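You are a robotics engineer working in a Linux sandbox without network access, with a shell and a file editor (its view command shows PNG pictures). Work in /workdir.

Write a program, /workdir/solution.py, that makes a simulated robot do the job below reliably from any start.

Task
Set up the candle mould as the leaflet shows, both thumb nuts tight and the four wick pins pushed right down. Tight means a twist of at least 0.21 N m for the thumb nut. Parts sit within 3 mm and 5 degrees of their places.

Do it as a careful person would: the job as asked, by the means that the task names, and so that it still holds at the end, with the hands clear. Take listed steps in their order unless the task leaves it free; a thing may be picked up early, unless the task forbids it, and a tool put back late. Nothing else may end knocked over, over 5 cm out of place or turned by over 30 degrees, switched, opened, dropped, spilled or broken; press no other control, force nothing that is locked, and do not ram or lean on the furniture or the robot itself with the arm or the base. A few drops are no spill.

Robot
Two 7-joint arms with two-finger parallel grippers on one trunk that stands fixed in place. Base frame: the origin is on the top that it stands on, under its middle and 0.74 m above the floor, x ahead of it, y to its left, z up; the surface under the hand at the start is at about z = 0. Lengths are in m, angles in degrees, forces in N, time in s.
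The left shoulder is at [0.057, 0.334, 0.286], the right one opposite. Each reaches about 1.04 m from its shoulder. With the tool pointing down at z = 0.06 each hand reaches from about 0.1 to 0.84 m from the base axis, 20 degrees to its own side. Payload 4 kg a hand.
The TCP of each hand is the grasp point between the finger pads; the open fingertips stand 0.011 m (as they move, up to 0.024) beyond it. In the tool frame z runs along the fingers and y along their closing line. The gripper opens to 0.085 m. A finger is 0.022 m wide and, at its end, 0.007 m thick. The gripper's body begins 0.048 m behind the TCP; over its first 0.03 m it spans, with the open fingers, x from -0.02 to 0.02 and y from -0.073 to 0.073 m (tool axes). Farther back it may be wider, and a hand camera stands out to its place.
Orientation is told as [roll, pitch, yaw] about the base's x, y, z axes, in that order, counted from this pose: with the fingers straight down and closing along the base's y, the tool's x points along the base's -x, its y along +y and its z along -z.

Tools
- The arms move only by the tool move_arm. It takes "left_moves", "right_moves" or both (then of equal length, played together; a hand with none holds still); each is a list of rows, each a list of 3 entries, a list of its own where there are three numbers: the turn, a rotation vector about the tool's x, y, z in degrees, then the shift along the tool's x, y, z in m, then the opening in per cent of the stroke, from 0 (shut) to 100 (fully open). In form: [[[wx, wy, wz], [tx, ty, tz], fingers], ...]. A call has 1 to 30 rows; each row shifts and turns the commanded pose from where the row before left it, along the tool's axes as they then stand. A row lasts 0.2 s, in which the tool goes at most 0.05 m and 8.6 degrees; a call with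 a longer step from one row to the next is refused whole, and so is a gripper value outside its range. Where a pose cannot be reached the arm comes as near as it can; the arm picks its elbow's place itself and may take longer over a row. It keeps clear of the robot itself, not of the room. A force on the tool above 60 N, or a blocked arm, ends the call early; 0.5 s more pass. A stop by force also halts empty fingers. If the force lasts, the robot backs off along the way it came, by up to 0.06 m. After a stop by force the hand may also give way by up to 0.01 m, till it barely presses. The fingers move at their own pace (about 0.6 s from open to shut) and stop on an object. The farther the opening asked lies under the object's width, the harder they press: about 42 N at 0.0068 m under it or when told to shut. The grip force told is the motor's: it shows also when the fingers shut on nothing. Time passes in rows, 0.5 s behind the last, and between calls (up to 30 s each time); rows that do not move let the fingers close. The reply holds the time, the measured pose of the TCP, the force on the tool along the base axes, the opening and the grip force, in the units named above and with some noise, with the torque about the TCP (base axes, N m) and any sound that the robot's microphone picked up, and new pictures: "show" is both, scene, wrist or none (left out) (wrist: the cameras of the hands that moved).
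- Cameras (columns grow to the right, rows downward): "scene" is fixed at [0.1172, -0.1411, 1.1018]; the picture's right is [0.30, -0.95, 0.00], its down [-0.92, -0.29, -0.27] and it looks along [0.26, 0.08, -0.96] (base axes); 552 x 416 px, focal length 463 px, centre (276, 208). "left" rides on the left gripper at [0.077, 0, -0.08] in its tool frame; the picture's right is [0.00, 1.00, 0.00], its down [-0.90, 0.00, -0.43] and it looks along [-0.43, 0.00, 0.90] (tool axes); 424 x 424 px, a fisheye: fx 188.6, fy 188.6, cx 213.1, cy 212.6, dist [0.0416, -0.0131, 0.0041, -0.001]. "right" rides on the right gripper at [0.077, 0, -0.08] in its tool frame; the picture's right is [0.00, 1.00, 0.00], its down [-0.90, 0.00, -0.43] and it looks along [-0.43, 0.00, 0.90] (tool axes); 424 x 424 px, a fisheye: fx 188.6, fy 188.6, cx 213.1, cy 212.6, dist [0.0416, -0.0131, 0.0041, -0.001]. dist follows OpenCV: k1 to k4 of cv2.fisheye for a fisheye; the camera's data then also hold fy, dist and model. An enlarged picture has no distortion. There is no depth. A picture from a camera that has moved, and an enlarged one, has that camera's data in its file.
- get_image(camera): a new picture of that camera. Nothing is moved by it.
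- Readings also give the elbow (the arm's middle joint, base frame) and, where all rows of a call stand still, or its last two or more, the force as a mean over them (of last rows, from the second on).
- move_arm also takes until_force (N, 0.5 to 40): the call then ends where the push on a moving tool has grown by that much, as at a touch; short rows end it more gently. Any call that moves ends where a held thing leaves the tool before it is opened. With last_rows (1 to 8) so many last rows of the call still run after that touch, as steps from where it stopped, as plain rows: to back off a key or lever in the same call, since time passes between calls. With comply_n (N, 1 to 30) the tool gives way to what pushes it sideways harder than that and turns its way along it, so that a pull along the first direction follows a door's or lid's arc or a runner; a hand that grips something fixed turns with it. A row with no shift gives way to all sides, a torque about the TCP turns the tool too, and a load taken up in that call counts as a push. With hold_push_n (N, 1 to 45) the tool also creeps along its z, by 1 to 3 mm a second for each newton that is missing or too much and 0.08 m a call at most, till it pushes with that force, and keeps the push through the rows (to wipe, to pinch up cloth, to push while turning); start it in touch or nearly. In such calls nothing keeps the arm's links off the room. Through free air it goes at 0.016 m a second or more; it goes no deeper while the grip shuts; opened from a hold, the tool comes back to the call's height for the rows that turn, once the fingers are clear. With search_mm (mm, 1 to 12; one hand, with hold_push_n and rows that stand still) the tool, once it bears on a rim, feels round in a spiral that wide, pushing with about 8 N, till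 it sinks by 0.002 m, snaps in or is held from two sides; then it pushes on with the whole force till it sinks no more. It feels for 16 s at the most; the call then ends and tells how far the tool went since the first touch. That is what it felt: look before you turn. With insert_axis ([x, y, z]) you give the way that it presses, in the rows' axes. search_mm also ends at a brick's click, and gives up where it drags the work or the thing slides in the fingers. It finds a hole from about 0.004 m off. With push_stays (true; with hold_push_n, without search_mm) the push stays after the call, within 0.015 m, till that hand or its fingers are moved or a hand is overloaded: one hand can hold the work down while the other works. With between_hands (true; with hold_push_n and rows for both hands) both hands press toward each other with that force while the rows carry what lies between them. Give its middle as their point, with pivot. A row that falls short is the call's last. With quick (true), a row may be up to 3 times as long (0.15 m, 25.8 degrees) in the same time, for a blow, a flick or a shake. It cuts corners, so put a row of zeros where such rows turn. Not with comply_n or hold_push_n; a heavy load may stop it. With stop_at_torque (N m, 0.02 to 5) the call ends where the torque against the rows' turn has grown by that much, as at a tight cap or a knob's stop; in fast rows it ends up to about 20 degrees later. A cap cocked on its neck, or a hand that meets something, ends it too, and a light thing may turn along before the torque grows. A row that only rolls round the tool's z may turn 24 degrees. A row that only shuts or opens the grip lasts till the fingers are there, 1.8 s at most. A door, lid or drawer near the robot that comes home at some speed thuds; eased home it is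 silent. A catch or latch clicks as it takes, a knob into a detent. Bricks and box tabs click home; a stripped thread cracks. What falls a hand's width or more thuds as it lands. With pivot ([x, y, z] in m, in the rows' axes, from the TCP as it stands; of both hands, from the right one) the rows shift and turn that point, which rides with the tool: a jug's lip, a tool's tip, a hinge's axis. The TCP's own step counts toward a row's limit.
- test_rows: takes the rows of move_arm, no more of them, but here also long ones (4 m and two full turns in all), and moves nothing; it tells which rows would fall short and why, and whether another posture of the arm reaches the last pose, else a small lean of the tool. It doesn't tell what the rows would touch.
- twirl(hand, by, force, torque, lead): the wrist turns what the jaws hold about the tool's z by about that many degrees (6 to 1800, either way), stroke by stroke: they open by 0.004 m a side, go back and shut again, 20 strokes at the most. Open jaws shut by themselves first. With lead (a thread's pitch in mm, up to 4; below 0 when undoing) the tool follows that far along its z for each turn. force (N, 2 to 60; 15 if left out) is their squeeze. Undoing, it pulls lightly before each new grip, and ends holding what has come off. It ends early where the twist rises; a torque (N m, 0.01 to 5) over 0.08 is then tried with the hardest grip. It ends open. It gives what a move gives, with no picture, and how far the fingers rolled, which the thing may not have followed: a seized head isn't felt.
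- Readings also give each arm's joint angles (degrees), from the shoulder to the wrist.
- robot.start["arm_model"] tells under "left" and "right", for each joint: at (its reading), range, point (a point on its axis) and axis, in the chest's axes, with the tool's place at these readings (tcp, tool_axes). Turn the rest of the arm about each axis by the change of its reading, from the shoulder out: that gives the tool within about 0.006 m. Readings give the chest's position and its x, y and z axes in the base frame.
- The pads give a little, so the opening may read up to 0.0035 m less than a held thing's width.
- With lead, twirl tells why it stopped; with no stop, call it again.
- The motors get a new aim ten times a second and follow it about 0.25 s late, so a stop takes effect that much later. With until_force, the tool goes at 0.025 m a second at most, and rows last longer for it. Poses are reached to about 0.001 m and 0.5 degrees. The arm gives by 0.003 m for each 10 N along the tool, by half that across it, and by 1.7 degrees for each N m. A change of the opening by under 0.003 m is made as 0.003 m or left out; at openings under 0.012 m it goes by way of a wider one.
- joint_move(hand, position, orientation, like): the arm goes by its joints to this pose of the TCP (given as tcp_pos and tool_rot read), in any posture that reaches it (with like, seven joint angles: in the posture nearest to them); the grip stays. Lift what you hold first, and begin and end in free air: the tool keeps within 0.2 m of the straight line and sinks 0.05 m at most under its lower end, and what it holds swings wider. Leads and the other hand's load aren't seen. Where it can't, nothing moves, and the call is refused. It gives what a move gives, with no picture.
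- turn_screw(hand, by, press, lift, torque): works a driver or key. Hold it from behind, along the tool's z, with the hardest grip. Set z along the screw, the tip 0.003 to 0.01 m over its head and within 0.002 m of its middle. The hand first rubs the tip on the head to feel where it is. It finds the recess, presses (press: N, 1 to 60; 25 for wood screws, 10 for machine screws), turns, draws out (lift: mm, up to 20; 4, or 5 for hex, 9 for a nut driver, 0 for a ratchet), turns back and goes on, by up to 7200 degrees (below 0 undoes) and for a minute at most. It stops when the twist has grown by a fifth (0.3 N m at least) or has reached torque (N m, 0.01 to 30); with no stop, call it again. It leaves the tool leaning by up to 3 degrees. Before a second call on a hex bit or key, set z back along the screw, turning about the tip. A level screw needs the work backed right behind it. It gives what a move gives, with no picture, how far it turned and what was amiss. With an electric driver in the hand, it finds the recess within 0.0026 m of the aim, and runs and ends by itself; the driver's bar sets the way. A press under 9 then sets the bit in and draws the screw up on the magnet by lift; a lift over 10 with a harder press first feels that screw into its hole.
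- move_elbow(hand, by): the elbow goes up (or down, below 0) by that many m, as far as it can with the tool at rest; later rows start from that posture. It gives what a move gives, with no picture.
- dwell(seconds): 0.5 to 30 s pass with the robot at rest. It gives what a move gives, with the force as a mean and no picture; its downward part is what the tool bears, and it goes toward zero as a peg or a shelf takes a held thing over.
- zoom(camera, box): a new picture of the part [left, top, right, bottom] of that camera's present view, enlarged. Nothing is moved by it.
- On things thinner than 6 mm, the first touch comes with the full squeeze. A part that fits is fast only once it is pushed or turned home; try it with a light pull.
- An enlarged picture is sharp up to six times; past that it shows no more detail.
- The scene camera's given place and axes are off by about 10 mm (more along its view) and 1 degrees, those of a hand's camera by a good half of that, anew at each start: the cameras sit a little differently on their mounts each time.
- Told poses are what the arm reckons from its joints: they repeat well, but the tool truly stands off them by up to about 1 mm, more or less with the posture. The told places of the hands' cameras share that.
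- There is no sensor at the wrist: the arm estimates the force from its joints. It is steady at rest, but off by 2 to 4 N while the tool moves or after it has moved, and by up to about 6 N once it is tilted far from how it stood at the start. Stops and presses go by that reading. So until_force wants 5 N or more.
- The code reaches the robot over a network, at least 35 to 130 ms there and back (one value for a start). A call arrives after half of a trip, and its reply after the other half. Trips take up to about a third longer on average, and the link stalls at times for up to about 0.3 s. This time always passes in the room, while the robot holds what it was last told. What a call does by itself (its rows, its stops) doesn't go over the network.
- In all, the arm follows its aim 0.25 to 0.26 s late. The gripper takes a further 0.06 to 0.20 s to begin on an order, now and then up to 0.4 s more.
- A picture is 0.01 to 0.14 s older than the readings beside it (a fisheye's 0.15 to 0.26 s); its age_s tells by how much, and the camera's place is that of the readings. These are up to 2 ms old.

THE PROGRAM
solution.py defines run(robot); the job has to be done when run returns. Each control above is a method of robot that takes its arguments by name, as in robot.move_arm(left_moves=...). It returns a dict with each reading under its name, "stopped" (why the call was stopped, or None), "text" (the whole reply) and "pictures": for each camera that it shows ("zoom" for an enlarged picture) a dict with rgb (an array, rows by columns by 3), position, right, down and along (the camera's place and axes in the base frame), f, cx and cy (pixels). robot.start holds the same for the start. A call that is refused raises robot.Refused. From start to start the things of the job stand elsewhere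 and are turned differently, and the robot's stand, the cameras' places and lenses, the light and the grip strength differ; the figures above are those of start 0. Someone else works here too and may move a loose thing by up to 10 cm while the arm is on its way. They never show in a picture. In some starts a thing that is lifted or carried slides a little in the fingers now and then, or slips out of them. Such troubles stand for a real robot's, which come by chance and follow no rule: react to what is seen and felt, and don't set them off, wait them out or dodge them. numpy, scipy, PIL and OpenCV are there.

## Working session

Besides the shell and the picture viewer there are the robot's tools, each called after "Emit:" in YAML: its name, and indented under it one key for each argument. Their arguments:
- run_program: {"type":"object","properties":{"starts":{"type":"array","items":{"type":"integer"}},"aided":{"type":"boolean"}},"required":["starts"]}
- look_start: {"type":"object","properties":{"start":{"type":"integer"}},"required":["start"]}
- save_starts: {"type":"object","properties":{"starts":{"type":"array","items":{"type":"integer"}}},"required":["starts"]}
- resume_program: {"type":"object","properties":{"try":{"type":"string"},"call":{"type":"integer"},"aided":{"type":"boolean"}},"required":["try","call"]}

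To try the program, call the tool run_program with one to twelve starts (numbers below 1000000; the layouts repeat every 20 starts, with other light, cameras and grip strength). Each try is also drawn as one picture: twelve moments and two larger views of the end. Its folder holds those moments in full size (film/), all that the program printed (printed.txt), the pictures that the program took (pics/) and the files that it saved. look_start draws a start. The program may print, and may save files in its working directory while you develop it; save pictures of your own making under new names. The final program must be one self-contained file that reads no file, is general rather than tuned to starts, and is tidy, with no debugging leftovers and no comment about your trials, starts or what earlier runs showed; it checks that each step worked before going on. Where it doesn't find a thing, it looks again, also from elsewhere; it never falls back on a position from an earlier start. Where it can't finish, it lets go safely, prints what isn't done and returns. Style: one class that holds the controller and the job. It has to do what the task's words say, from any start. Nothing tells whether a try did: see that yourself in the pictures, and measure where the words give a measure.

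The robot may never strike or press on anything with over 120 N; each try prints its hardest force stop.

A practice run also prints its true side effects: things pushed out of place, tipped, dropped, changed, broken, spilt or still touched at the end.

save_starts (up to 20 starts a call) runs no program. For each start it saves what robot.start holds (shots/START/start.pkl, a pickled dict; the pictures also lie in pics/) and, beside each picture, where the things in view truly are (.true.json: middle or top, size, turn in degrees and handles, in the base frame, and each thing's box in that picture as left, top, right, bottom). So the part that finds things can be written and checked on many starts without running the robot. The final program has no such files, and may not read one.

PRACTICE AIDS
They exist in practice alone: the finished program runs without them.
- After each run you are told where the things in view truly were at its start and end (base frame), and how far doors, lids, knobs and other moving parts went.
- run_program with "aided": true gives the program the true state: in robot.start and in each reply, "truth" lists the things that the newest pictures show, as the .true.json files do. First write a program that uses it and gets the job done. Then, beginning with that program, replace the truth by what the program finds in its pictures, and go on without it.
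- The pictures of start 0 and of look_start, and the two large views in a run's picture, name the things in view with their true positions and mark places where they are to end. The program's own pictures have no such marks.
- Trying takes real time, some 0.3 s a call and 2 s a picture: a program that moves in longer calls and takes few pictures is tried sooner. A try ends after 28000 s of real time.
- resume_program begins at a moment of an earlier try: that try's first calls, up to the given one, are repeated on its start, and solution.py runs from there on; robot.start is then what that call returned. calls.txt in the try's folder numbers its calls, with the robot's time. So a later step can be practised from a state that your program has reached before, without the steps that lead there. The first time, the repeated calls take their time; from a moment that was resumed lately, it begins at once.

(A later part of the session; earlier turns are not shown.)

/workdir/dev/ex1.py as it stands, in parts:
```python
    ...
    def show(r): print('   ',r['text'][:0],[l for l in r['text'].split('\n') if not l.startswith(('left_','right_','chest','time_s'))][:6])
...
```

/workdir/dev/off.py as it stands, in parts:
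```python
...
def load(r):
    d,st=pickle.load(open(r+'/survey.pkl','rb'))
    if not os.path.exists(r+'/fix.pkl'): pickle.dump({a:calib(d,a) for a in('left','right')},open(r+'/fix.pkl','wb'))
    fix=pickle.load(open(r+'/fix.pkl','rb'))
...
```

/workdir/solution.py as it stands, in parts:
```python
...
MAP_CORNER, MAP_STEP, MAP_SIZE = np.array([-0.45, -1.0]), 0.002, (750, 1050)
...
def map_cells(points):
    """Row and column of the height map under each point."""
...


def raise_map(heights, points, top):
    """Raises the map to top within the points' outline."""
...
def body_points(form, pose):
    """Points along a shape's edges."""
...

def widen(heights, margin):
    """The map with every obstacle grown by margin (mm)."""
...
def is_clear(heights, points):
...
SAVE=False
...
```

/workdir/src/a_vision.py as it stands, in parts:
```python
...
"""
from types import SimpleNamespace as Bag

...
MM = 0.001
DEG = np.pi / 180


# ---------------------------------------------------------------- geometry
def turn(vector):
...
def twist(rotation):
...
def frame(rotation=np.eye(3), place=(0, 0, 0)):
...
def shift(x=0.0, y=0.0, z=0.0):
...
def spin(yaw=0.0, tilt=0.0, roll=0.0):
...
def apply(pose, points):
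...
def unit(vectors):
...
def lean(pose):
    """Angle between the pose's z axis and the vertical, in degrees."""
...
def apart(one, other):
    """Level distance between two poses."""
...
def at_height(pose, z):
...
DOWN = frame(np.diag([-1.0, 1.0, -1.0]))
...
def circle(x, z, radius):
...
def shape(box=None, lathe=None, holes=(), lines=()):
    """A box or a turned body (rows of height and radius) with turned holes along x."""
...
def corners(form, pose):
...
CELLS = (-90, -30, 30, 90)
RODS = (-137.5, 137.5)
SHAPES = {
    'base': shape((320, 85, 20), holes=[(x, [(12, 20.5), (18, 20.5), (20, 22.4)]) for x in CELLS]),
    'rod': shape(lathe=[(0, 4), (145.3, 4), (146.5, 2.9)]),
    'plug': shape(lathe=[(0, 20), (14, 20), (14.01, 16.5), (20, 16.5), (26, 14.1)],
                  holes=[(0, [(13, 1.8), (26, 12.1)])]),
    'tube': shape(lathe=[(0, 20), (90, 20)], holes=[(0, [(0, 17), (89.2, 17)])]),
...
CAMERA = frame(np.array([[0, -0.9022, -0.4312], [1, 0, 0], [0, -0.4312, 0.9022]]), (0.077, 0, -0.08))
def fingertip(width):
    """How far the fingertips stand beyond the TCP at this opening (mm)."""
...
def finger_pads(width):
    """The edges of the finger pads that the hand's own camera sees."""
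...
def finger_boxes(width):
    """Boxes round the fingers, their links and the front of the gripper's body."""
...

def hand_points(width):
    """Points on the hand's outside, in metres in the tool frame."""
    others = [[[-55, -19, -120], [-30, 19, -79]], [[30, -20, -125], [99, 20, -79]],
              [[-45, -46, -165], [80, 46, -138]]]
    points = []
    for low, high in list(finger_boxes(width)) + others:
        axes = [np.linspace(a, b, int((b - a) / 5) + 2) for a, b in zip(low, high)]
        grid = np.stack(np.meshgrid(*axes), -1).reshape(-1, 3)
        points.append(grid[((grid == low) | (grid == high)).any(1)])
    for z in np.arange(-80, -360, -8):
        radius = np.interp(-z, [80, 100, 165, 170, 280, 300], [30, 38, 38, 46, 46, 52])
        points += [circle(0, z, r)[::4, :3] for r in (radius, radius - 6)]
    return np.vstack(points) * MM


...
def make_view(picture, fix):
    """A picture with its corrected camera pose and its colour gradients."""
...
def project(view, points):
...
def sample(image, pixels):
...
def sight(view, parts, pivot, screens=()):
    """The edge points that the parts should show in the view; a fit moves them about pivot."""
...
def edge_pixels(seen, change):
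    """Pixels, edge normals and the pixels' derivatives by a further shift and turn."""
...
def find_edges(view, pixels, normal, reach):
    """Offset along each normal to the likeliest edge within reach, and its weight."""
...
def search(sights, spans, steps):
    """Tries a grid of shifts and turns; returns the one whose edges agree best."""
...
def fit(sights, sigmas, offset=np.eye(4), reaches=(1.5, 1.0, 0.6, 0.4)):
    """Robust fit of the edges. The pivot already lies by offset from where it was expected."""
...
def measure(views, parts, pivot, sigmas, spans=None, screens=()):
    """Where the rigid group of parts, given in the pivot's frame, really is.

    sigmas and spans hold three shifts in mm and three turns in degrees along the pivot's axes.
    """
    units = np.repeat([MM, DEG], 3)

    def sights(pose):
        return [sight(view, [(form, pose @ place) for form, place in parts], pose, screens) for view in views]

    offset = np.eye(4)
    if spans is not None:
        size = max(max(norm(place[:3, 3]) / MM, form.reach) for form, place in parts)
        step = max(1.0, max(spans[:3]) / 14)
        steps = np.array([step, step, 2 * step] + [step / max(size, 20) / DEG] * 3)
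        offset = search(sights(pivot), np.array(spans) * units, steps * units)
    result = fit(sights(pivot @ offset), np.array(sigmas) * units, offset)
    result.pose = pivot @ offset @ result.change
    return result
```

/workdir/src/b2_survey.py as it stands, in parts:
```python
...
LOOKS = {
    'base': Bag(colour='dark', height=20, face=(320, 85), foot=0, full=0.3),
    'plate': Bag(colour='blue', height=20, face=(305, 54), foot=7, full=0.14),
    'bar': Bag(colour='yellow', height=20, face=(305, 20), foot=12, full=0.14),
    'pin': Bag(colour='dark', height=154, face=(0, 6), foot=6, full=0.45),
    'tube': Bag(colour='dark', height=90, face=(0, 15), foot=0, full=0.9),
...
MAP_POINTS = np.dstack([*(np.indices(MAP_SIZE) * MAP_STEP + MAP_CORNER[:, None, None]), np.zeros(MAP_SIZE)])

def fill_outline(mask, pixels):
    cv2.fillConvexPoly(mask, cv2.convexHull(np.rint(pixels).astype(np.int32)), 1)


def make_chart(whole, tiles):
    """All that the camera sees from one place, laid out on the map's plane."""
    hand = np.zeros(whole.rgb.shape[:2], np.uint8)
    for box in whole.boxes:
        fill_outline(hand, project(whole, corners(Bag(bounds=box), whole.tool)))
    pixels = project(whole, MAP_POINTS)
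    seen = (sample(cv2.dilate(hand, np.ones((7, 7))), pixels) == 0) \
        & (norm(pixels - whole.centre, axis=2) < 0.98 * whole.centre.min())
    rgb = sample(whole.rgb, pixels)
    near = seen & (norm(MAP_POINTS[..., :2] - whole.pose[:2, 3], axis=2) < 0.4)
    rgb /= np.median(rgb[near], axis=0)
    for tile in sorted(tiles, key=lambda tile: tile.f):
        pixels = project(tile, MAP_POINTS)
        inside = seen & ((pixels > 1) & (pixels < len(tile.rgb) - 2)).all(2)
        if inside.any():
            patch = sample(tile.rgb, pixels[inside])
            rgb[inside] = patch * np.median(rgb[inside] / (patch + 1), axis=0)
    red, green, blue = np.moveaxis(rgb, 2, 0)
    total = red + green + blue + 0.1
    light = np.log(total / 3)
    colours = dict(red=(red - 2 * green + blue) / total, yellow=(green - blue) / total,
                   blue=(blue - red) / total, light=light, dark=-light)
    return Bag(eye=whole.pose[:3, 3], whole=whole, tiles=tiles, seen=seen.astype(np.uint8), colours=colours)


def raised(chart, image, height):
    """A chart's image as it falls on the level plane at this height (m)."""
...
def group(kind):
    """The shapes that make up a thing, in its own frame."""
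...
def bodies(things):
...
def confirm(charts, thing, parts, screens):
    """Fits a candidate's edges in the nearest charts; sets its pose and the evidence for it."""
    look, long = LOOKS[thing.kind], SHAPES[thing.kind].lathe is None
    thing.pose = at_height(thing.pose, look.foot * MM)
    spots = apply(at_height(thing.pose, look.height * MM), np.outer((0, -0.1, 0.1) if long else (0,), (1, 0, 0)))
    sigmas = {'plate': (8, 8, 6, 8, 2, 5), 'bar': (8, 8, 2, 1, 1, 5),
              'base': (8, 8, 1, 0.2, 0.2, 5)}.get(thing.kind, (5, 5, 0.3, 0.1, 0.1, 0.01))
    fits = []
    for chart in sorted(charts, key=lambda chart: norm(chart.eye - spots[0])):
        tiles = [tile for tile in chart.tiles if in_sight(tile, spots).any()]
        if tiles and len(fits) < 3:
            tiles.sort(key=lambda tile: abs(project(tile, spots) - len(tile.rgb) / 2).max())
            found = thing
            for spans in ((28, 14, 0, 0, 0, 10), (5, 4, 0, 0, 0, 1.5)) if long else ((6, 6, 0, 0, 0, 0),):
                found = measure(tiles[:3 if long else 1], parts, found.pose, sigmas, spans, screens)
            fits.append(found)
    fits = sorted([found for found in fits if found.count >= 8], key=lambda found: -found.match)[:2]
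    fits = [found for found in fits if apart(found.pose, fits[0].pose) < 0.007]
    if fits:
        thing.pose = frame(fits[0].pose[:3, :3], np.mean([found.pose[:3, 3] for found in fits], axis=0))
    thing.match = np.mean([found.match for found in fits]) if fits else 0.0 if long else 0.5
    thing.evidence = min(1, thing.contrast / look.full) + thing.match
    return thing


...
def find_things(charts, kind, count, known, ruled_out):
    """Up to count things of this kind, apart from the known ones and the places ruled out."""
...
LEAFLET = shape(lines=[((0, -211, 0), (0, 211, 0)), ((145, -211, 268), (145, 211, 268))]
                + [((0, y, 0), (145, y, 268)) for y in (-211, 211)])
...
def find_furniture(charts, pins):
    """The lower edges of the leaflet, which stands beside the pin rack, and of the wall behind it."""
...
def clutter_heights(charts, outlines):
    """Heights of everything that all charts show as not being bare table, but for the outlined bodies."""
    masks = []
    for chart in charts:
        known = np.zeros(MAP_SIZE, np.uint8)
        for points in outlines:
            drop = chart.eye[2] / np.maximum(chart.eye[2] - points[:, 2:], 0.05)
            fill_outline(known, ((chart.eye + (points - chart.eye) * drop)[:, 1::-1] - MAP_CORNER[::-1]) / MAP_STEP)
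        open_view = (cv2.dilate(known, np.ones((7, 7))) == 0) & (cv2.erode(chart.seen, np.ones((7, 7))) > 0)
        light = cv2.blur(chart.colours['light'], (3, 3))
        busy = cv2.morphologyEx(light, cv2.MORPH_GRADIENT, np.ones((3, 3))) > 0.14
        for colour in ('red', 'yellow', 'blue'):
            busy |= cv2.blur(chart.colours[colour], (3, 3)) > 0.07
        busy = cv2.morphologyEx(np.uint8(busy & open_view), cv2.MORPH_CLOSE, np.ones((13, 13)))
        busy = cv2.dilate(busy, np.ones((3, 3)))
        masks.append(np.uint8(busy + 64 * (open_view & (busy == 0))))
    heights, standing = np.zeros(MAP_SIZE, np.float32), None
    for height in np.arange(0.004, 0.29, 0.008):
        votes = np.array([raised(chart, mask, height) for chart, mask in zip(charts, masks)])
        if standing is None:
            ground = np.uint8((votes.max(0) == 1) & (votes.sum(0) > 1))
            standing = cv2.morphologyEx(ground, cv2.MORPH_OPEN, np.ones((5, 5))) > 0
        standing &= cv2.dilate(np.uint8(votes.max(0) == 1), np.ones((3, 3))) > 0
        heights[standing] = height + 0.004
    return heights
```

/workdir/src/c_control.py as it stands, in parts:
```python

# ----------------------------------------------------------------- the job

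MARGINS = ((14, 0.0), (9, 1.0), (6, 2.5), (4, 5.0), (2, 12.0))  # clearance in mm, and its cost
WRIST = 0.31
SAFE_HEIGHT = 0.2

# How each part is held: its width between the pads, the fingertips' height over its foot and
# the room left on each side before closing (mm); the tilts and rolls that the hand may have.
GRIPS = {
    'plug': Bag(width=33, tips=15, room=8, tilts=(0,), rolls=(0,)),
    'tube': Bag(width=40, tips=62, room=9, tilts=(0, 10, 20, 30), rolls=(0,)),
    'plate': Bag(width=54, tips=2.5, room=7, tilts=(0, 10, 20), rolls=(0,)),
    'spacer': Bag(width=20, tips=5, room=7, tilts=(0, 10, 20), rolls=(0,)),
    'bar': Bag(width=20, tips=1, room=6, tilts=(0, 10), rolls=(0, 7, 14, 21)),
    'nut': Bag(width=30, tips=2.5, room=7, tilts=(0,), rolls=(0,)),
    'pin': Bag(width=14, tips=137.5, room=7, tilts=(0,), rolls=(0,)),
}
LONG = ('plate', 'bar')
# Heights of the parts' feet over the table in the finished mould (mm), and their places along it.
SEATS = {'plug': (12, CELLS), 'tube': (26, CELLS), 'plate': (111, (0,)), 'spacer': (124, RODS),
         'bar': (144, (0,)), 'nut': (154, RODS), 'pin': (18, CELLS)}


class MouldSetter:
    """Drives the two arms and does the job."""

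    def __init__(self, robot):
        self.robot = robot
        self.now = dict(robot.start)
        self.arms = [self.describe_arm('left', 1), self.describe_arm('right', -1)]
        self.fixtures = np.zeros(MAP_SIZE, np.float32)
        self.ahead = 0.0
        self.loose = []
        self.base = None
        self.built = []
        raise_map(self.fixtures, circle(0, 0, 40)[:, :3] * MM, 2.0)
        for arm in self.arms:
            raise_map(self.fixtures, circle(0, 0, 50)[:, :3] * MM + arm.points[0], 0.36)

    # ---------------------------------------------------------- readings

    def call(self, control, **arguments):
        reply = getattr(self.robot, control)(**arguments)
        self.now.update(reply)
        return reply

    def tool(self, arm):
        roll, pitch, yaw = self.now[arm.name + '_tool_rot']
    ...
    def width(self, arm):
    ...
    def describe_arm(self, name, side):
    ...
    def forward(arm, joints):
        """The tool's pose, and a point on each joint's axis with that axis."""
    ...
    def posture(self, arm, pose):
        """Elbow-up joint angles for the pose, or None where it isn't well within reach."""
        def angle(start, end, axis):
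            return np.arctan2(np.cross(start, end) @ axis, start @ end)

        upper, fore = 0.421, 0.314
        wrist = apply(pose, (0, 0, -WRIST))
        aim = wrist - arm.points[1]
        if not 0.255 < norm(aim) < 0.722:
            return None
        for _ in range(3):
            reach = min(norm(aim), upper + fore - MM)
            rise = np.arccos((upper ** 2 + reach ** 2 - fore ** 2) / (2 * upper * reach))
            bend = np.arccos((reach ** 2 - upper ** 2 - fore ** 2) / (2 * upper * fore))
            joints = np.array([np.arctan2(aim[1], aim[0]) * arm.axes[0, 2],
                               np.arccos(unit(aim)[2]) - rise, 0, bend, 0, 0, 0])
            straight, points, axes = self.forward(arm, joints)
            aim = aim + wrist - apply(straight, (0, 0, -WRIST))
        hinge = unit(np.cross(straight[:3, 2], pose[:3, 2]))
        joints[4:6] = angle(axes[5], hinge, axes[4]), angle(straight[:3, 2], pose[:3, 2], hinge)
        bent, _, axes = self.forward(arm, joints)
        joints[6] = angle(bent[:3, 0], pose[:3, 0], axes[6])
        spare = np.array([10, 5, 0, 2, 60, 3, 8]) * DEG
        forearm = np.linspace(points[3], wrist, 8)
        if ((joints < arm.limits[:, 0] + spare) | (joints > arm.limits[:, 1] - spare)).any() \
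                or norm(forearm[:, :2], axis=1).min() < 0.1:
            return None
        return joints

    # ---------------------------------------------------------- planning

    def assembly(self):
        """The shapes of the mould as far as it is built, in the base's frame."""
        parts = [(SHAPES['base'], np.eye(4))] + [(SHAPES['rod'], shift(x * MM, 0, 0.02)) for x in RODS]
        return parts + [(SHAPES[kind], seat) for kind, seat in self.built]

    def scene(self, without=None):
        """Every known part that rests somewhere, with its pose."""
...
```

View /workdir/v/a.png

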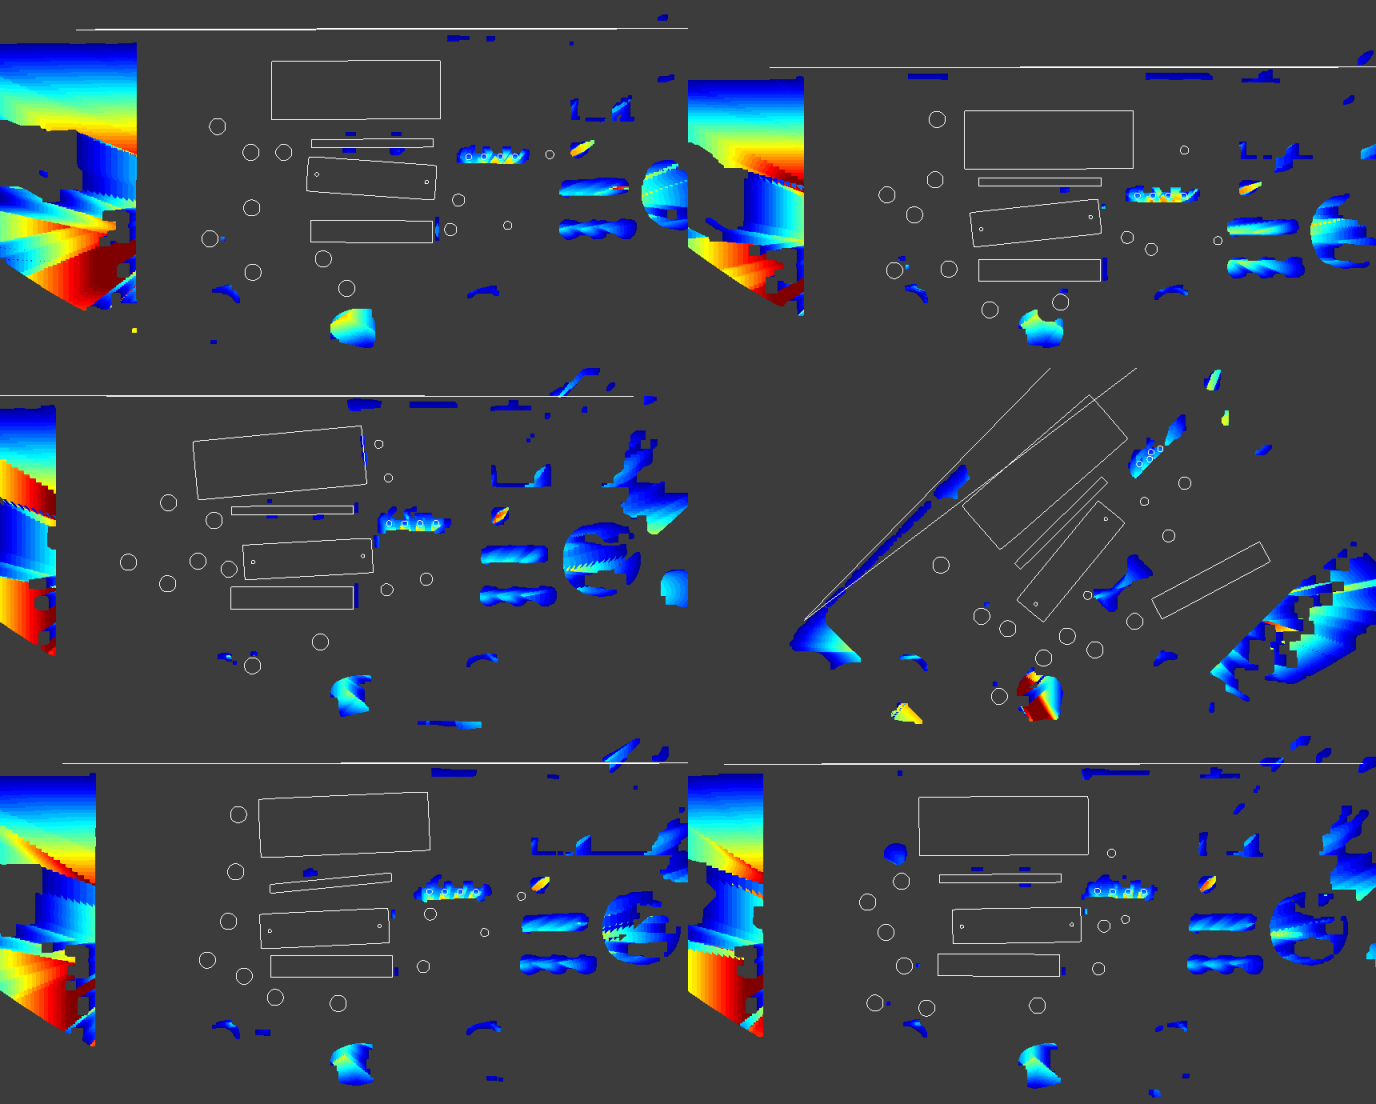

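```bash
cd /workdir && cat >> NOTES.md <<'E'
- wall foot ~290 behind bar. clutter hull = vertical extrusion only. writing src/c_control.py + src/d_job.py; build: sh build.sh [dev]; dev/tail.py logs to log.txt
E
git init -q 2>/dev/null; cp -r src /tmp/src_old; mv src/d_explore.py dev/d_explore.py
python - <<'E'
s=open('src/b2_survey.py').read()
s=s.replace('''def make_chart(whole, tiles):
    """All that the camera sees from one place, laid out on the map's plane."""
    hand = np.zeros(whole.rgb.shape[:2], np.uint8)
    for box in whole.boxes:
        fill_outline(hand, project(whole, corners(Bag(bounds=box), whole.tool)))
    pixels = project(whole, MAP_POINTS)
    seen = (sample(cv2.dilate(hand, np.ones((7, 7))), pixels) == 0) \\
''','''def make_chart(whole, tiles, limbs):
    """All that the camera sees from one place past its hand and the limbs, laid out on the map."""
    hidden = np.zeros(whole.rgb.shape[:2], np.uint8)
    for box in whole.boxes:
        fill_outline(hidden, project(whole, corners(Bag(bounds=box), whole.tool)))
    for centre in limbs:
        fill_outline(hidden, project(whole, centre + BALL * 0.05))
    pixels = project(whole, MAP_POINTS)
    seen = (sample(cv2.dilate(hidden, np.ones((7, 7))), pixels) == 0) \\
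''').replace("\n\n\ndef fill_outline","\nBALL = unit(np.delete(np.indices((3, 3, 3)).reshape(3, -1).T - 1.0, 13, axis=0))\n\n\ndef fill_outline")
s=s.replace("        if tiles and len(fits) < 3:\n","        shown = raised(chart, chart.seen, look.height * MM)[tuple(map_cells(spots).T)].any()\n        if tiles and shown and len(fits) < 3:\n")
s=s.replace("standing &= cv2.dilate(np.uint8(votes.max(0) == 1), np.ones((3, 3))) > 0","standing &= cv2.dilate(np.uint8(votes.max(0) == 1), np.ones((5, 5))) > 0")
s=s.replace("        busy = cv2.dilate(busy, np.ones((3, 3)))\n","        busy = cv2.dilate(busy, np.ones((4, 4)))\n").replace("cv2.MORPH_OPEN, np.ones((5, 5))) > 0","cv2.MORPH_OPEN, np.ones((7, 7))) > 0")
open('src/b2_survey.py','w').write(s)

s=open('src/c_control.py').read()
a=s.index("    # ---------------------------------------------------------- readings"); b=s.index("    # ---------------------------------------------------------- planning")
mid=s[a:b].replace("or norm(forearm[:, :2], axis=1).min() < 0.1:","or norm(forearm[:, :2] - MAST, axis=1).min() < 0.1:")
head='''

# ----------------------------------------------------------------- the job

MARGINS = ((14, 0.0), (9, 1.0), (6, 2.5), (4, 5.0), (2, 12.0))  # clearance in mm, and its cost
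WRIST = 0.31
MAST = (-0.05, 0.0)
SAFE_HEIGHT = 0.2
FINGER_ROOM = 6
NUT_TORQUE = 0.32
THREAD_PITCH = 1.25

# The parts in the leaflet's order, all in mm: their places along the mould, the height of their
# feet there, and how far above that they first meet the mould.
SEATS = {
    'plug': Bag(places=CELLS, height=12, entry=8),
    'tube': Bag(places=CELLS, height=26, entry=12),
    'plate': Bag(places=(0,), height=111, entry=55.5),
    'spacer': Bag(places=RODS, height=124, entry=42.5),
    'bar': Bag(places=(0,), height=144, entry=22.5),
    'nut': Bag(places=RODS, height=154, entry=12.5),
    'pin': Bag(places=CELLS, height=18, entry=136),
}
LONG = ('plate', 'bar')


def grip(width, tips, tilts=(0,), rolls=(0,), seats=True):
    """A way to hold a part: its width there and the fingertips' height over its foot (mm), the hand's
    possible tilts along and across the pads, and whether the part can be seated when held so."""
    return Bag(width=width, tips=tips, tilts=tilts, rolls=rolls, seats=seats)


GRIPS = {
    'plug': [grip(33, 15), grip(40, 3, (0, 15, 30, 45), seats=False)],
    'tube': [grip(40, 62, (0, 15, 30, 45))],
    'plate': [grip(54, 2.5, (0, 10, 20, 30), (0, 6))],
    'spacer': [grip(20, 4, (0, 15, 30, 45))],
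    'bar': [grip(20, 1, (0, 10, 20), (0, 7, 14, 21))],
    'nut': [grip(30, 5), grip(30, 3, (15, 30, 45), seats=False)],
    'pin': [grip(14, 138, (0, 15))],
}


class Trouble(Exception):
    """A step didn't work, but may on another try."""


class MouldSetter:
    """Drives the two arms and does the job."""

    def __init__(self, robot):
        self.robot = robot
        self.now = dict(robot.start)
        self.arms = [self.describe_arm('left', 1), self.describe_arm('right', -1)]
        self.bench = np.eye(4)
        self.leaflet = self.wall = self.base = None
        self.clutter = np.zeros(MAP_SIZE, np.float32)
        self.loose, self.built, self.ruled_out, self.failed = [], [], [], []

'''
tail='''    # ---------------------------------------------------------- the room

    def assembly(self):
        """The shapes of the mould as far as it is built, in the base's frame."""
        return group('base') + [(SHAPES[kind], seat) for kind, seat in self.built]

    def scene(self, without=None):
        """Every known part that rests somewhere, with its pose."""
        parts = bodies([thing for thing in self.loose if thing is not without])
        if self.base is not None:
            parts += [(form, self.base @ place) for form, place in self.assembly()]
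        return parts

    def stand(self):
        """Outlines of the robot's own mast and of the feet of its arms."""
        def post(x, y, radius, top):
            return np.vstack([circle(x, z, radius)[::4, :3] for z in (0, top)]) * MM + (0, y * MM, 0)

        feet = [post(*arm.points[0, :2] / MM, 50, 350) for arm in self.arms]
        block = corners(shape((174, 50, 111)), shift(-0.013))
        return feet + [block, post(0, 0, 50, 35), post(-5, 0, 20, 900), post(-65, 0, 45, 900)]

    def height_map(self, without=None, clutter=True):
        """Heights of all obstacles but one loose thing."""
        heights = self.clutter * clutter
        for points in self.stand() + [body_points(form, pose) for form, pose in self.scene(without)]:
            raise_map(heights, points, points[:, 2].max())
        if self.leaflet is not None:
            back, side, _ = np.moveaxis(apply(inv(self.leaflet), MAP_POINTS) / MM, 2, 0)
            heights = np.maximum(heights, (abs(side) < 214) * np.clip((back + 3) * 1.85, 0, 272) * MM)
        if self.wall is not None:
            heights[apply(inv(self.wall), MAP_POINTS)[..., 0] > -0.015] = 2.0
        return heights.astype(np.float32)

    @staticmethod
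    def hover(pose, hang=0.0):
        """The pose lifted till the fingers, or a load that hangs so far below, pass over the parts."""
        return at_height(pose, max(pose[2, 3] + 0.03, SAFE_HEIGHT + max(hang, 0.025)))

    def way_is_free(self, arm, start, end, heights):
        points = hand_points(self.width(arm))[::3]
        if arm.held:
            points = np.vstack([points, body_points(SHAPES[arm.held.kind], arm.held.in_hand)])
        poses = (self.forward(arm, joints)[0] for joints in np.linspace(start, end, 41)[1:-1])
        return all(is_clear(heights, apply(pose, points)) for pose in poses)

    def route(self, arm, goal):
        """The fewest poses, with their joint angles, by way of which the arm gets freely to the goal."""
        start, end = self.joints(arm), self.posture(arm, goal)
        if end is None:
            raise Trouble(f'a pose is out of reach of the {arm.name} arm')
        middle = self.forward(arm, (start + end) / 2)[0]
        inward = unit(np.append(arm.points[1, :2] - middle[:2, 3], 0))
        poses = [shift(*(inward * pull + (0, 0, rise))) @ middle for rise, pull in
                 ((0.06, 0), (0.12, 0), (0.06, 0.08), (0.12, 0.08), (0.12, 0.16), (0.18, 0.24))]
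        poses += [shift(z=rise) @ pose for rise in (0.06, 0.12) for pose in (self.tool(arm), goal)]
        heights = self.height_map()
        for margin in (14, 4):
            grown = widen(heights, margin)
            stops = [(goal, end)] + [(pose, self.posture(arm, pose)) for pose in poses]
            routes = [[(None, start)]]
            for route in routes:
                for k, (pose, joints) in enumerate(stops):
                    if joints is not None and self.way_is_free(arm, route[-1][1], joints, grown):
                        if k == 0:
                            return route[1:] + [(goal, end)]
                        routes.append(route + [(pose, joints)])
                        stops[k] = (pose, None)
        raise Trouble(f'there is no free way for the {arm.name} arm')

    # ------------------------------------------------------------ motion

    def send(self, arm, rows, **options):
        """Plays rows of turn and shift; returns why they were stopped, or None."""
        rows = [[np.degrees(turning).tolist(), list(map(float, way)), arm.opening / 0.85]
                for turning, way in rows]
        for first in range(0, len(rows), 30):
            reply = self.call('move_arm', **{arm.name + '_moves': rows[first:first + 30]}, **options)
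            if reply['stopped']:
                return reply['stopped']
        return None

    def move(self, arm, goal, step=0.04, rest=2, **options):
        """Goes straight to the goal, reckoned from the measured pose, and lets the arm settle."""
        change = inv(self.tool(arm)) @ goal
        turning = twist(change)
        count = int(max(norm(change[:3, 3]) / step, norm(turning) / 0.13)) + 1
        rows = [(turning / count, turn(-turning * k / count) @ change[:3, 3] / count) for k in range(count)]
        return self.send(arm, rows + [STILL] * rest, **options)

    def feel(self, arm, goal, force=9, step=0.005):
        """Goes slowly toward the goal and stops at a touch; returns how far it stays short (mm)."""
        self.move(arm, goal, step, until_force=force)
        return norm(self.tool(arm)[:3, 3] - goal[:3, 3]) / MM

    def fingers(self, arm, opening):
        arm.opening = float(np.clip(opening, 0, 85))
        self.send(arm, [STILL])

    def swing(self, arm, goal):
        """Goes by the joints to a pose in free air."""
        for pose, joints in self.route(arm, goal):
            orientation = Rotation.from_matrix((pose @ DOWN)[:3, :3]).as_euler('xyz', degrees=True)
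            try:
                reply = self.call('joint_move', hand=arm.name, position=pose[:3, 3].tolist(),
                                  orientation=orientation.tolist(), like=np.degrees(joints).tolist())
            except self.robot.Refused as refusal:
                raise Trouble(f'the {arm.name} arm cannot go there: {refusal}') from None
            arm.parked = False
            if reply['stopped']:
                raise Trouble(f'the {arm.name} arm was stopped on its way: {reply["stopped"]}')
        self.call('dwell', seconds=0.5)

    def park(self, arm):
        """Turns the arm aside, along the wall and high above the table."""
        if not arm.parked:
            aside = frame(self.bench[:3, :3]) @ shift(y=0.26 * arm.side) @ spin(180)
            self.swing(arm, at_height(shift(*arm.points[1]) @ aside @ DOWN, 0.42))
            arm.parked = True

    def travel(self, arm, goal):
        self.park(self.arms[arm is self.arms[0]])
        self.swing(arm, goal)

    def rise(self, arm):
        """Lifts the hand straight up to where it can travel."""
        here = self.tool(arm)
        hang = here[2, 3] - corners(SHAPES[arm.held.kind], here @ arm.held.in_hand)[:, 2].min() if arm.held else 0
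        if here[2, 3] < SAFE_HEIGHT + max(hang, 0.025) - 0.005:
            self.move(arm, shift(z=0.02) @ here, step=0.01, rest=0)
            self.move(arm, self.hover(here, hang), step=0.03, rest=0)

    # ----------------------------------------------------------- looking

    def view(self, arm, box=None):
        """The hand camera's whole picture, or an enlarged one of the box."""
        if box is None:
            picture = self.robot.get_image(camera=arm.name)['pictures'][arm.name]
        else:
            picture = self.robot.zoom(camera=arm.name, box=box)['pictures']['zoom']
        view = make_view(picture, arm.fix)
        view.tool, view.boxes = self.tool(arm), finger_boxes(self.width(arm))
        view.dist = arm.lens.dist if box is None else None
        return view

    def zoom(self, arm, points, pad):
        """An enlarged picture of the points and of pad (m) round them."""
        points = np.atleast_2d(points)
        eye = Bag(pose=self.tool(arm) @ CAMERA @ arm.fix, **vars(arm.lens))
        pixels = project(eye, points)
        border = pad * eye.f / norm(points - eye.pose[:3, 3], axis=1).min()
        limit = 0.9 * eye.centre.min()
        low = np.clip(pixels.min(0) - border, eye.centre - limit, eye.centre + limit)
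        high = np.clip(pixels.max(0) + border, eye.centre - limit, eye.centre + limit)
        half = np.clip((high - low).max() / 2, 22, 150)
        middle = np.clip((low + high) / 2, eye.centre - limit + half, eye.centre + limit - half)
        return self.view(arm, np.rint([*(middle - half), *(middle + half)]).astype(int).tolist())

    def calibrate(self, arm):
        """Finds how the camera really sits on the hand from its views of the finger pads."""
        shots = []
        for opening in (85, 51):
            self.fingers(arm, opening)
            self.call('dwell', seconds=0.5)
            pads = finger_pads(self.width(arm))
            points = body_points(pads, np.eye(4))
            for side in (-1, 1):
                view = self.zoom(arm, apply(self.tool(arm), points[points[:, 1] * side > 0]), 0.011)
                view.boxes = None
                shots.append((view, pads))
        self.fingers(arm, 85)

        def sights(offset):
            return [sight(view, [(pads, view.tool @ offset)], view.tool @ offset) for view, pads in shots]

        rough = search(sights(np.eye(4)), np.array([14, 14, 18, 0, 0, 0]) * UNITS, np.array([1, 1, 2, 1, 1, 1]) * UNITS)
        fits = []
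        for seam in (0, -1.55, 1.55):
            offset = rough @ shift(y=seam * MM)
            for _ in range(2):
                found = fit(sights(offset), np.array([8, 8, 8, 0.7, 0.7, 0.7]) * UNITS, offset)
                offset = offset @ found.change
            fits.append((found.match, offset))
        match, offset = max(fits, key=lambda pair: pair[0])
        mount = inv(shots[0][0].tool) @ shots[0][0].told
        if match > 0.6:
            arm.fix = inv(mount) @ inv(offset) @ mount
        return match
'''
open('src/c_control.py','w').write(head.replace("THREAD_PITCH = 1.25\n","THREAD_PITCH = 1.25\nSTILL = np.zeros((2, 3))\n")+mid+tail)
s=open('src/a_vision.py').read()
s=s.replace("DEG = np.pi / 180\n","DEG = np.pi / 180\nUNITS = np.repeat([MM, DEG], 3)\n").replace("    units = np.repeat([MM, DEG], 3)\n\n","").replace("* units","* UNITS")
s=s.replace("def hand_points(width):\n","@lru_cache(maxsize=32)\ndef hand_points(width):\n").replace("from types import","from functools import lru_cache\nfrom types import")
open('src/a_vision.py','w').write(s)
E
cat > src/d_job.py <<'E'

    def locate(self, arm, thing, span):
        """Measures a loose thing within span (mm) of where it was; tells whether it is there."""
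        form, long = SHAPES[thing.kind], thing.kind in LONG
        points = body_points(form, thing.pose)
        if thing.kind == 'pin':
            points = points[points[:, 2] > 0.12]
        views = [self.zoom(arm, points, span * MM)]
        if long:
            views += [self.zoom(arm, apply(thing.pose, np.array([(0, 0, 0.01), (x, 0, 0.01)])), 0.03)
                      for x in (-0.12, 0.12)]
        sigmas = (5, 5, 2, 3, 1, 3) if long else (5, 5, 0.3, 0.1, 0.1, 0.01)
        spans = (span, span, 0, 0, 0, span / 5 * long)
        found = measure(views, group(thing.kind), thing.pose, sigmas, spans, self.scene(thing))
        if found.match < 0.55 or found.count < 15:
            return False
        thing.pose = found.pose
        return True

    def locate_base(self, arm, spots):
        """Measures the mould, with closer looks at the spots (its own mm); tells whether it is there."""
        screens = bodies(self.loose)
        if arm.held:
            screens.append((SHAPES[arm.held.kind], self.tool(arm) @ arm.held.in_hand))
        views = [self.zoom(arm, corners(SHAPES['base'], self.base), 0.005)]
        views += [self.zoom(arm, apply(self.base, np.array(spot) * MM), 0.035) for spot in spots]
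        found = measure(views, self.assembly(), self.base, (5, 5, 0.4, 0.05, 0.05, 2), (7, 7, 0, 0, 0, 1.5), screens)
        if found.match < 0.5 or found.count < 60:
            return False
        self.base = found.pose
        return True

    def look_in_hand(self, arm):
        """Measures how the held part sits between the fingers."""
        thing, tool = arm.held, self.tool(arm)
        if abs(self.width(arm) - thing.width) > 5:
            raise Trouble(f'the {thing.kind} is no longer held')
        form, pose = SHAPES[thing.kind], tool @ thing.in_hand
        points = body_points(form, pose)
        if thing.kind in LONG:
            points = points[apply(inv(tool), points)[:, 0] > -0.06]
        views = [self.zoom(arm, points, 0.008)]
        pivot = tool @ shift(z=0.012)
        for spans in ((3, 0, 4, 0, 2, 0), (8, 0, 14, 0, 14, 0)):
            found = measure(views, [(form, inv(pivot) @ pose)], pivot, (3, 0.3, 3, 0.5, 4, 0.4), spans)
            if found.match > 0.6:
                thing.in_hand = inv(tool) @ found.pose @ inv(pivot) @ pose
                return True
        return False

    # ------------------------------------------------------------ survey

    def chart(self, arm):
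        tiles = [self.view(arm, [left, top, left + 140, top + 140]) for top in (25, 135) for left in (20, 142, 264)]
        limbs = []
        for other in self.arms:
            pose, points, _ = self.forward(other, self.joints(other))
            chain = [points[1] * (1, 1, 0), points[1], points[3], apply(pose, (0, 0, -WRIST))]
            chain += [pose[:3, 3]] * (other is not arm)
            limbs += [point for ends in zip(chain, chain[1:]) for point in np.linspace(*ends, 12)]
        return make_chart(self.view(arm), tiles, limbs)

    def go_and_chart(self, arm, ahead, left):
        """A chart from high above this place of the bench, or from as near as the arm can get."""
        wanted = at_height(self.bench @ shift(ahead, left), 0.42)
        way = self.home(arm)[:3, 3] - wanted[:3, 3]
        for part in np.arange(0, 1, 0.1):
            for yaw in (45, 90, 0, 135, -45):
                pose = shift(*(way * part)) @ wanted @ spin(yaw * arm.side) @ DOWN
                if self.posture(arm, pose) is not None:
                    self.travel(arm, pose)
                    return self.chart(arm)
        return None

    @staticmethod
    def home(arm):
        return shift(0.25, 0.19 * arm.side, 0.42) @ spin(0, -10) @ DOWN

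    def first_look(self):
        """Raises both hands, calibrates their cameras and finds how the bench lies before the robot."""
        for arm in self.arms:
            self.move(arm, self.home(arm), rest=0)
        for arm in self.arms:
            self.swing(arm, self.home(arm))
            self.calibrate(arm)
        charts = [self.chart(arm) for arm in self.arms]
        for kind, behind in (('bar', 0.0), ('base', 0.1)):
            for thing in find_things(charts, kind, 1, [], []):
                across = thing.pose[:2, 1] * np.sign(thing.pose[0, 1])
                self.bench = shift(*thing.pose[:2, 3]) @ spin(np.arctan2(across[1], across[0]) / DEG) @ shift(behind)
                self.wall = self.bench @ shift(x=0.17)
                return charts
        self.bench = shift(x=0.3)
        return charts

    def survey(self, charts=()):
        """Looks from one place after another till every part that is still to be fitted is found."""
        left, right = self.arms
        charts = list(charts)
        stations = [] if charts else [(left, -0.22, 0.15), (right, -0.22, -0.15)]
        stations += [(right, -0.06, -0.42), (left, -0.06, 0.4), (left, -0.3, 0.42), (left, -0.1, 0.08),
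                     (left, 0.04, 0.26), (left, -0.34, 0.0), (right, -0.3, -0.36), (right, 0.02, -0.22),
                     (right, -0.3, -0.05)]
        for arm, ahead, aside in stations:
            self.fingers(arm, 85)
            try:
                charts.append(self.go_and_chart(arm, ahead, aside))
            except Trouble:
                continue
            if len(charts) >= 4 and self.take_stock(charts):
                return
        if self.base is None:
            raise Trouble('the base is not to be seen')

    def take_stock(self, charts):
        """Finds the mould, the loose parts and the obstacles in the charts; tells whether all are there."""
        bases = find_things(charts, 'base', 1, [], [])
        if self.built:
            bases = [confirm(charts, Bag(kind='base', pose=pose, contrast=1), self.assembly(), ())
                     for pose in [self.base] + [base.pose for base in bases]]
            bases = [base for base in bases if base.match > 0.45]
        if not bases:
            return False
        base = max(bases, key=lambda base: base.match)
        turned = self.base is not None and base.pose[:3, 0] @ self.base[:3, 0] < 0
        self.base, self.loose, complete = base.pose @ spin(180 * turned), [], True
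        for kind in list(LOOKS)[1:]:
            count = len(SEATS[kind].places) - sum(kind == other for other, _ in self.built)
            if count:
                found = find_things(charts, kind, count, [base] + self.loose,
                                    [thing for thing in self.ruled_out if thing.kind == kind])
                self.loose += found
                complete &= len(found) == count
        pins = [thing for thing in self.loose if thing.kind == 'pin']
        if not self.built and len(pins) > 2:
            self.leaflet, self.wall = find_furniture(charts, pins)
            self.bench[:3, :3] = self.wall[:3, :3]
        outlines = [body_points(form, pose) for form, pose in self.scene()] + self.stand()
        if self.leaflet is not None:
            outlines.append(body_points(LEAFLET, self.leaflet))
        self.clutter = clutter_heights(charts, outlines)
        for pin in pins:
            rack = norm(MAP_POINTS[..., :2] - pin.pose[:2, 3], axis=2) < 0.05
            self.clutter[rack] = np.minimum(self.clutter[rack], 0.07)
        return complete

    # ---------------------------------------------------------- planning

    def reaches(self, kind, pose, grasp, hold, maps, rolls):
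        """The ways in which the arms can hold a part at this pose; each has a cost."""
        opened = np.vstack([hand_points(hold.width), hand_points(hold.width + 2 * FINGER_ROOM)])
        middle, ways = shift(z=SHAPES[kind].size[2] / 2 * MM), []
        for yaw in range(0, 360, 180 if kind in LONG else 15):
            for roll in {sign * roll for roll in rolls for sign in (-1, 1)}:
                turned = spin(yaw) @ middle @ spin(0, 0, roll) @ inv(middle)
                tool = pose @ turned @ grasp
                if not is_clear(maps[-1][0], apply(tool, opened[::9])):
                    continue
                points = apply(tool, opened)
                squeeze = next((cost for grown, cost in maps if is_clear(grown, points)), None)
                above = self.hover(tool, grasp[2, 3])
                for arm in self.arms if squeeze is not None else ():
                    low, high = self.posture(arm, tool), self.posture(arm, above)
                    if low is not None and high is not None and abs(high - low).max() < 1.5:
                        repeats = sum(arm is other and apart(tool, tried) < 0.03 and norm(twist(inv(tool) @ tried)) < 0.5
                                      for other, tried in self.failed)
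                        ways.append(Bag(arm=arm, turned=turned, tool=tool, above=above, joints=high,
                                        cost=squeeze + abs(roll) / 4 + 10 * repeats + 2 * (abs(low[6]) > 2.6)))
        return ways

    def plan(self, things, goal, seating, clutter=True):
        """The best way to bring one of the things to the goal pose, or None."""
        kind, best = things[0].kind, None
        maps = {id(thing): [(widen(heights, margin), cost) for margin, cost in MARGINS]
                for thing in things + [None] for heights in [self.height_map(thing, clutter)]}
        holds = [(tilt, hold) for hold in GRIPS[kind] if hold.seats or not seating for tilt in hold.tilts]
        for size, hold in sorted(holds, key=lambda pair: pair[0]):
            if best and best.cost < size / 5 + 2:
                break
            for tilt in {size, -size}:
                grasp = (shift(z=(hold.tips + 8 * np.sin(size * DEG)) * MM) @ spin(0, tilt) @ DOWN
                         @ shift(z=-fingertip(hold.width) * MM))
                puts = self.reaches(kind, goal, grasp, hold, maps[id(None)], (0,))
                for thing in things if puts else ():
                    for pick in self.reaches(kind, thing.pose, grasp, hold, maps[id(thing)], hold.rolls):
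                        arm = pick.arm
                        approach = abs(pick.joints - self.joints(arm)).max() / 3 + 0.7 * arm.parked
                        for put in (put for put in puts if put.arm is arm):
                            cost = size / 5 + pick.cost + put.cost + approach + abs(put.joints - pick.joints).max() / 3
                            cost += abs(put.joints[6]) * (kind == 'nut')
                            if best is None or cost < best.cost:
                                best = Bag(cost=cost, arm=arm, thing=thing, hold=hold, grasp=grasp, pick=pick, put=put)
        return best

    def plan_by_table(self, things, seat):
        """A way to set one of the things down where it can be gripped for its seat, and that place."""
        kind, heights = things[0].kind, widen(self.height_map(), 45)
        spots = [self.bench @ shift(x, y) @ spin(90) for x in np.arange(-0.32, 0.1, 0.04) for y in np.arange(-0.5, 0.5, 0.04)]
        spots = [at_height(spot, 0) for spot in spots if spot[0, 3] > 0.12
                 and not heights[tuple(map_cells(body_points(SHAPES[kind], spot)).T)].any()]
        spots.sort(key=lambda spot: apart(spot, seat) + min(apart(spot, thing.pose) for thing in things))
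        tried = []
        for spot in spots:
            if len(tried) < 12 and all(apart(spot, other) > 0.07 for other in tried):
                tried.append(spot)
                onward = self.plan([Bag(kind=kind, pose=spot)], seat, True)
                plan = onward and onward.cost < 8 and self.plan(things, spot, False)
                if plan:
                    return plan, spot
        return None, None

    # ---------------------------------------------------------- handling

    def fetch(self, plan):
        """Picks the planned thing up; tells whether it was where it had been seen."""
        arm, thing, hold = plan.arm, plan.thing, plan.hold
        self.failed.append((arm, plan.pick.tool))
        self.fingers(arm, hold.width + 2 * FINGER_ROOM)
        self.travel(arm, self.hover(plan.pick.tool))
        over = max(SHAPES[thing.kind].size[2] - hold.tips, 0) + 14
        for span, height in ((12, over), (5, 0)):
            if not self.locate(arm, thing, span):
                self.failed.pop()
                return False
            goal = shift(z=height * MM) @ thing.pose @ plan.pick.turned @ plan.grasp
            if height:
                self.move(arm, at_height(goal, self.tool(arm)[2, 3]), rest=0)
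            if self.feel(arm, goal, step=0.01 if height else 0.005) > 3:
                raise Trouble(f'the hand cannot get at the {thing.kind}')
        self.fingers(arm, 0)
        if abs(self.width(arm) - hold.width) > 4:
            self.fingers(arm, hold.width + 2 * FINGER_ROOM)
            raise Trouble(f'the {thing.kind} is not gripped properly')
        x, _, z = (inv(self.tool(arm)) @ thing.pose @ plan.pick.turned)[:3, 3]
        thing.in_hand, thing.width = frame(plan.grasp[:3, :3].T, (x, 0, z)), self.width(arm)
        self.loose = [other for other in self.loose if other is not thing]
        self.failed.pop()
        arm.held = thing
        self.rise(arm)
        return True

    def holding(self, arm, pose, height=0.0):
        """The tool's pose that holds the part height (mm) above this pose."""
        return shift(z=height * MM) @ pose @ inv(arm.held.in_hand)

    def height_over(self, arm, pose):
        return ((self.tool(arm) @ arm.held.in_hand)[2, 3] - pose[2, 3]) / MM

    def release(self, arm):
        self.fingers(arm, arm.held.width + 2 * FINGER_ROOM - 2)
        arm.held = None

    def set_down(self, plan, spot):
        arm, thing, spot = plan.arm, plan.thing, spot @ plan.put.turned
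        self.travel(arm, plan.put.above)
        self.look_in_hand(arm)
        self.feel(arm, self.holding(arm, spot, 8), step=0.01)
        self.feel(arm, self.holding(arm, spot, -4), 6, 0.003)
        thing.pose = at_height(frame(spot[:3, :3], (self.tool(arm) @ thing.in_hand)[:3, 3]), 0)
        self.release(arm)
        self.loose.append(thing)
        self.rise(arm)

    def aim(self, plan, seat):
        """Brings the held part over its seat and measures both."""
        arm, kind = plan.arm, plan.thing.kind
        entry = SEATS[kind].entry
        if kind in LONG:
            views = [shift(*(self.base[:3, 1] * side + (0, 0, 0.02))) @ plan.put.above for side in (-0.1, 0.1)]
            views = [pose for pose in views if self.posture(arm, pose) is not None] or [plan.put.above]
            self.travel(arm, min(views, key=lambda pose: (inv(self.bench) @ pose)[0, 3]))
            seen = self.locate_base(arm, [(x, 0, 150) for x in RODS])
            self.move(arm, self.holding(arm, self.base @ seat, entry + 30))
            self.look_in_hand(arm)
        else:
            self.travel(arm, plan.put.above)
            self.look_in_hand(arm)
            spot = [seat[:3, 3] / MM + (0, 0, entry)]
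            seen = self.locate_base(arm, spot)
            if seen and self.height_over(arm, self.base @ seat) > entry + 60:
                self.feel(arm, self.holding(arm, self.base @ seat, entry + 30), step=0.01)
                self.locate_base(arm, spot)
        if not seen:
            raise Trouble('the mould is not where it was')

    def lower(self, arm, seat, depth):
        """Lowers the held part to depth (mm) above its seat, feeling round if it lands on a rim."""
        kind = arm.held.kind
        entry = SEATS[kind].entry
        nudges = [(0, 0, 0)] * 2 + [(1.5 * np.cos(angle), 1.5 * np.sin(angle), 0) for angle in np.arange(6) * 60 * DEG]
        nudges += [(0, 0, 0.6), (0, 0, -0.6)] * (kind in LONG)
        for x, y, yaw in nudges:
            goal = self.base @ seat @ shift(x * MM, y * MM) @ spin(yaw)
            for height in (8, 3):
                self.feel(arm, self.holding(arm, goal, entry + height))
            for force in (7, 14):
                self.feel(arm, self.holding(arm, goal, -5), force, 0.003)
                if self.height_over(arm, goal) < depth:
                    return
                if self.height_over(arm, goal) > entry - 3:
                    break
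            self.look_in_hand(arm)
            if self.height_over(arm, goal) < depth:
                return
            self.move(arm, shift(z=(entry + 8 - self.height_over(arm, goal)) * MM) @ self.tool(arm), step=0.005)
            self.look_in_hand(arm)
        raise Trouble(f'the {kind} does not go in')

    def tighten(self, arm, seat):
        """Runs the held nut down its rod till it is tight."""
        self.lower(arm, seat, SEATS['nut'].entry + 2)
        for _ in range(5):
            reply = self.call('twirl', hand=arm.name, by=1800, force=20, torque=NUT_TORQUE, lead=THREAD_PITCH)
            if self.height_over(arm, self.base @ seat) < 1:
                break
        arm.held = None

    def push_down(self, arm, seat):
        """Slides the held pin in, then presses it home with the fingertips."""
        self.lower(arm, seat, 12)
        self.release(arm)
        here = self.tool(arm)
        top = self.base @ seat @ shift(z=SHAPES['pin'].size[2] * MM)
        touch = frame(here[:3, :3], top[:3, 3]) @ shift(z=-fingertip(0) * MM)
        self.move(arm, shift(z=0.02) @ touch, step=0.01)
        self.fingers(arm, 0)
        for force in (25, 40):
            self.feel(arm, shift(z=-0.015) @ touch, force, 0.002)

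    def install(self, kind, place):
        """Fits one part of this kind at this place along the mould (mm)."""
        seat = shift(place * MM, 0, SEATS[kind].height * MM)
        for _ in range(7):
            things = [thing for thing in self.loose if thing.kind == kind]
            if not things:
                raise Trouble(f'no {kind} is to be seen')
            plan, spot = self.plan(things, self.base @ seat, True), None
            if plan is None or plan.cost > 16:
                plan, spot = self.plan_by_table(things, self.base @ seat) if plan is None else (plan, None)
            plan = plan or self.plan(things, self.base @ seat, True, clutter=False)
            if plan is None:
                raise Trouble(f'no {kind} can be reached')
            arm = plan.arm
            try:
                if not self.fetch(plan):
                    self.rise(arm)
                    self.survey()
                    continue
            except Trouble:
                self.rise(arm)
                continue
            if spot is not None:
                self.set_down(plan, spot)
                continue
            turned = seat @ plan.put.turned
            self.aim(plan, turned)
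            if kind == 'nut':
                self.tighten(arm, turned)
            elif kind == 'pin':
                self.push_down(arm, turned)
            else:
                self.lower(arm, turned, 2.5)
                self.release(arm)
            self.built.append((kind, seat))
            self.rise(arm)
            return
        raise Trouble(f'a {kind} could not be fitted')

    def work(self):
        try:
            self.survey(self.first_look())
            for kind, seat in SEATS.items():
                for place in seat.places:
                    self.install(kind, place)
            for arm in self.arms:
                self.park(arm)
        except Trouble as trouble:
            print('Not done:', trouble)


def run(robot):
    MouldSetter(robot).work()
E
cat > dev/tail.py <<'E'


# ---- development only
import pickle, time, traceback, sys, os
_count=[0]; _t0=time.time(); SAVE=True
_logf=[]
def log(*a):
    if not _logf: _logf.append(open('log.txt','w'))
    print(*a,file=_logf[0],flush=True)
np.set_printoptions(precision=1,suppress=True,linewidth=200)
def P(p): return f"{p[:3,3]*1000}{twist(p)/DEG}"
_call=MouldSetter.call; _truth={}
def _note(r):
    T=r.get('truth')
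    if T is not None:
        _truth['last']=T
        for t in T:
            if 'nut' in t['name'] and not _truth.get('nut'): _truth['nut']=1; log('NUT',t)
def _logged(self, control, **kw):
    try: r=_call(self,control,**kw)
    except Exception as e: log('      REFUSED',control,str(e)[:300]); raise
    _count[0]+=1; _note(r)
    a=kw.get('hand') or ('left' if 'left_moves' in kw else 'right' if 'right_moves' in kw else None)
    if a:
        extra=[l for l in r['text'].split('\n') if not l.startswith(('left','right','chest','time_s','stopped','truth'))]
        opts=' '.join(f'{k[:5]}={v}' for k,v in kw.items() if k not in('left_moves','right_moves','hand','position','orientation','like'))
        log(f"      #{_count[0]} t{r['time_s']:.0f} {control[:5]} {a[0]} {opts} {np.array(r[a+'_tcp_pos'])*1000} {np.array(r[a+'_tool_rot'])} F{np.array(r[a+'_force'])} w{r[a+'_width']*1000:.1f} g{r[a+'_gripper_force']:.0f}",(r['stopped'] or '')[:130],*[e[:400] for e in extra])
    return r
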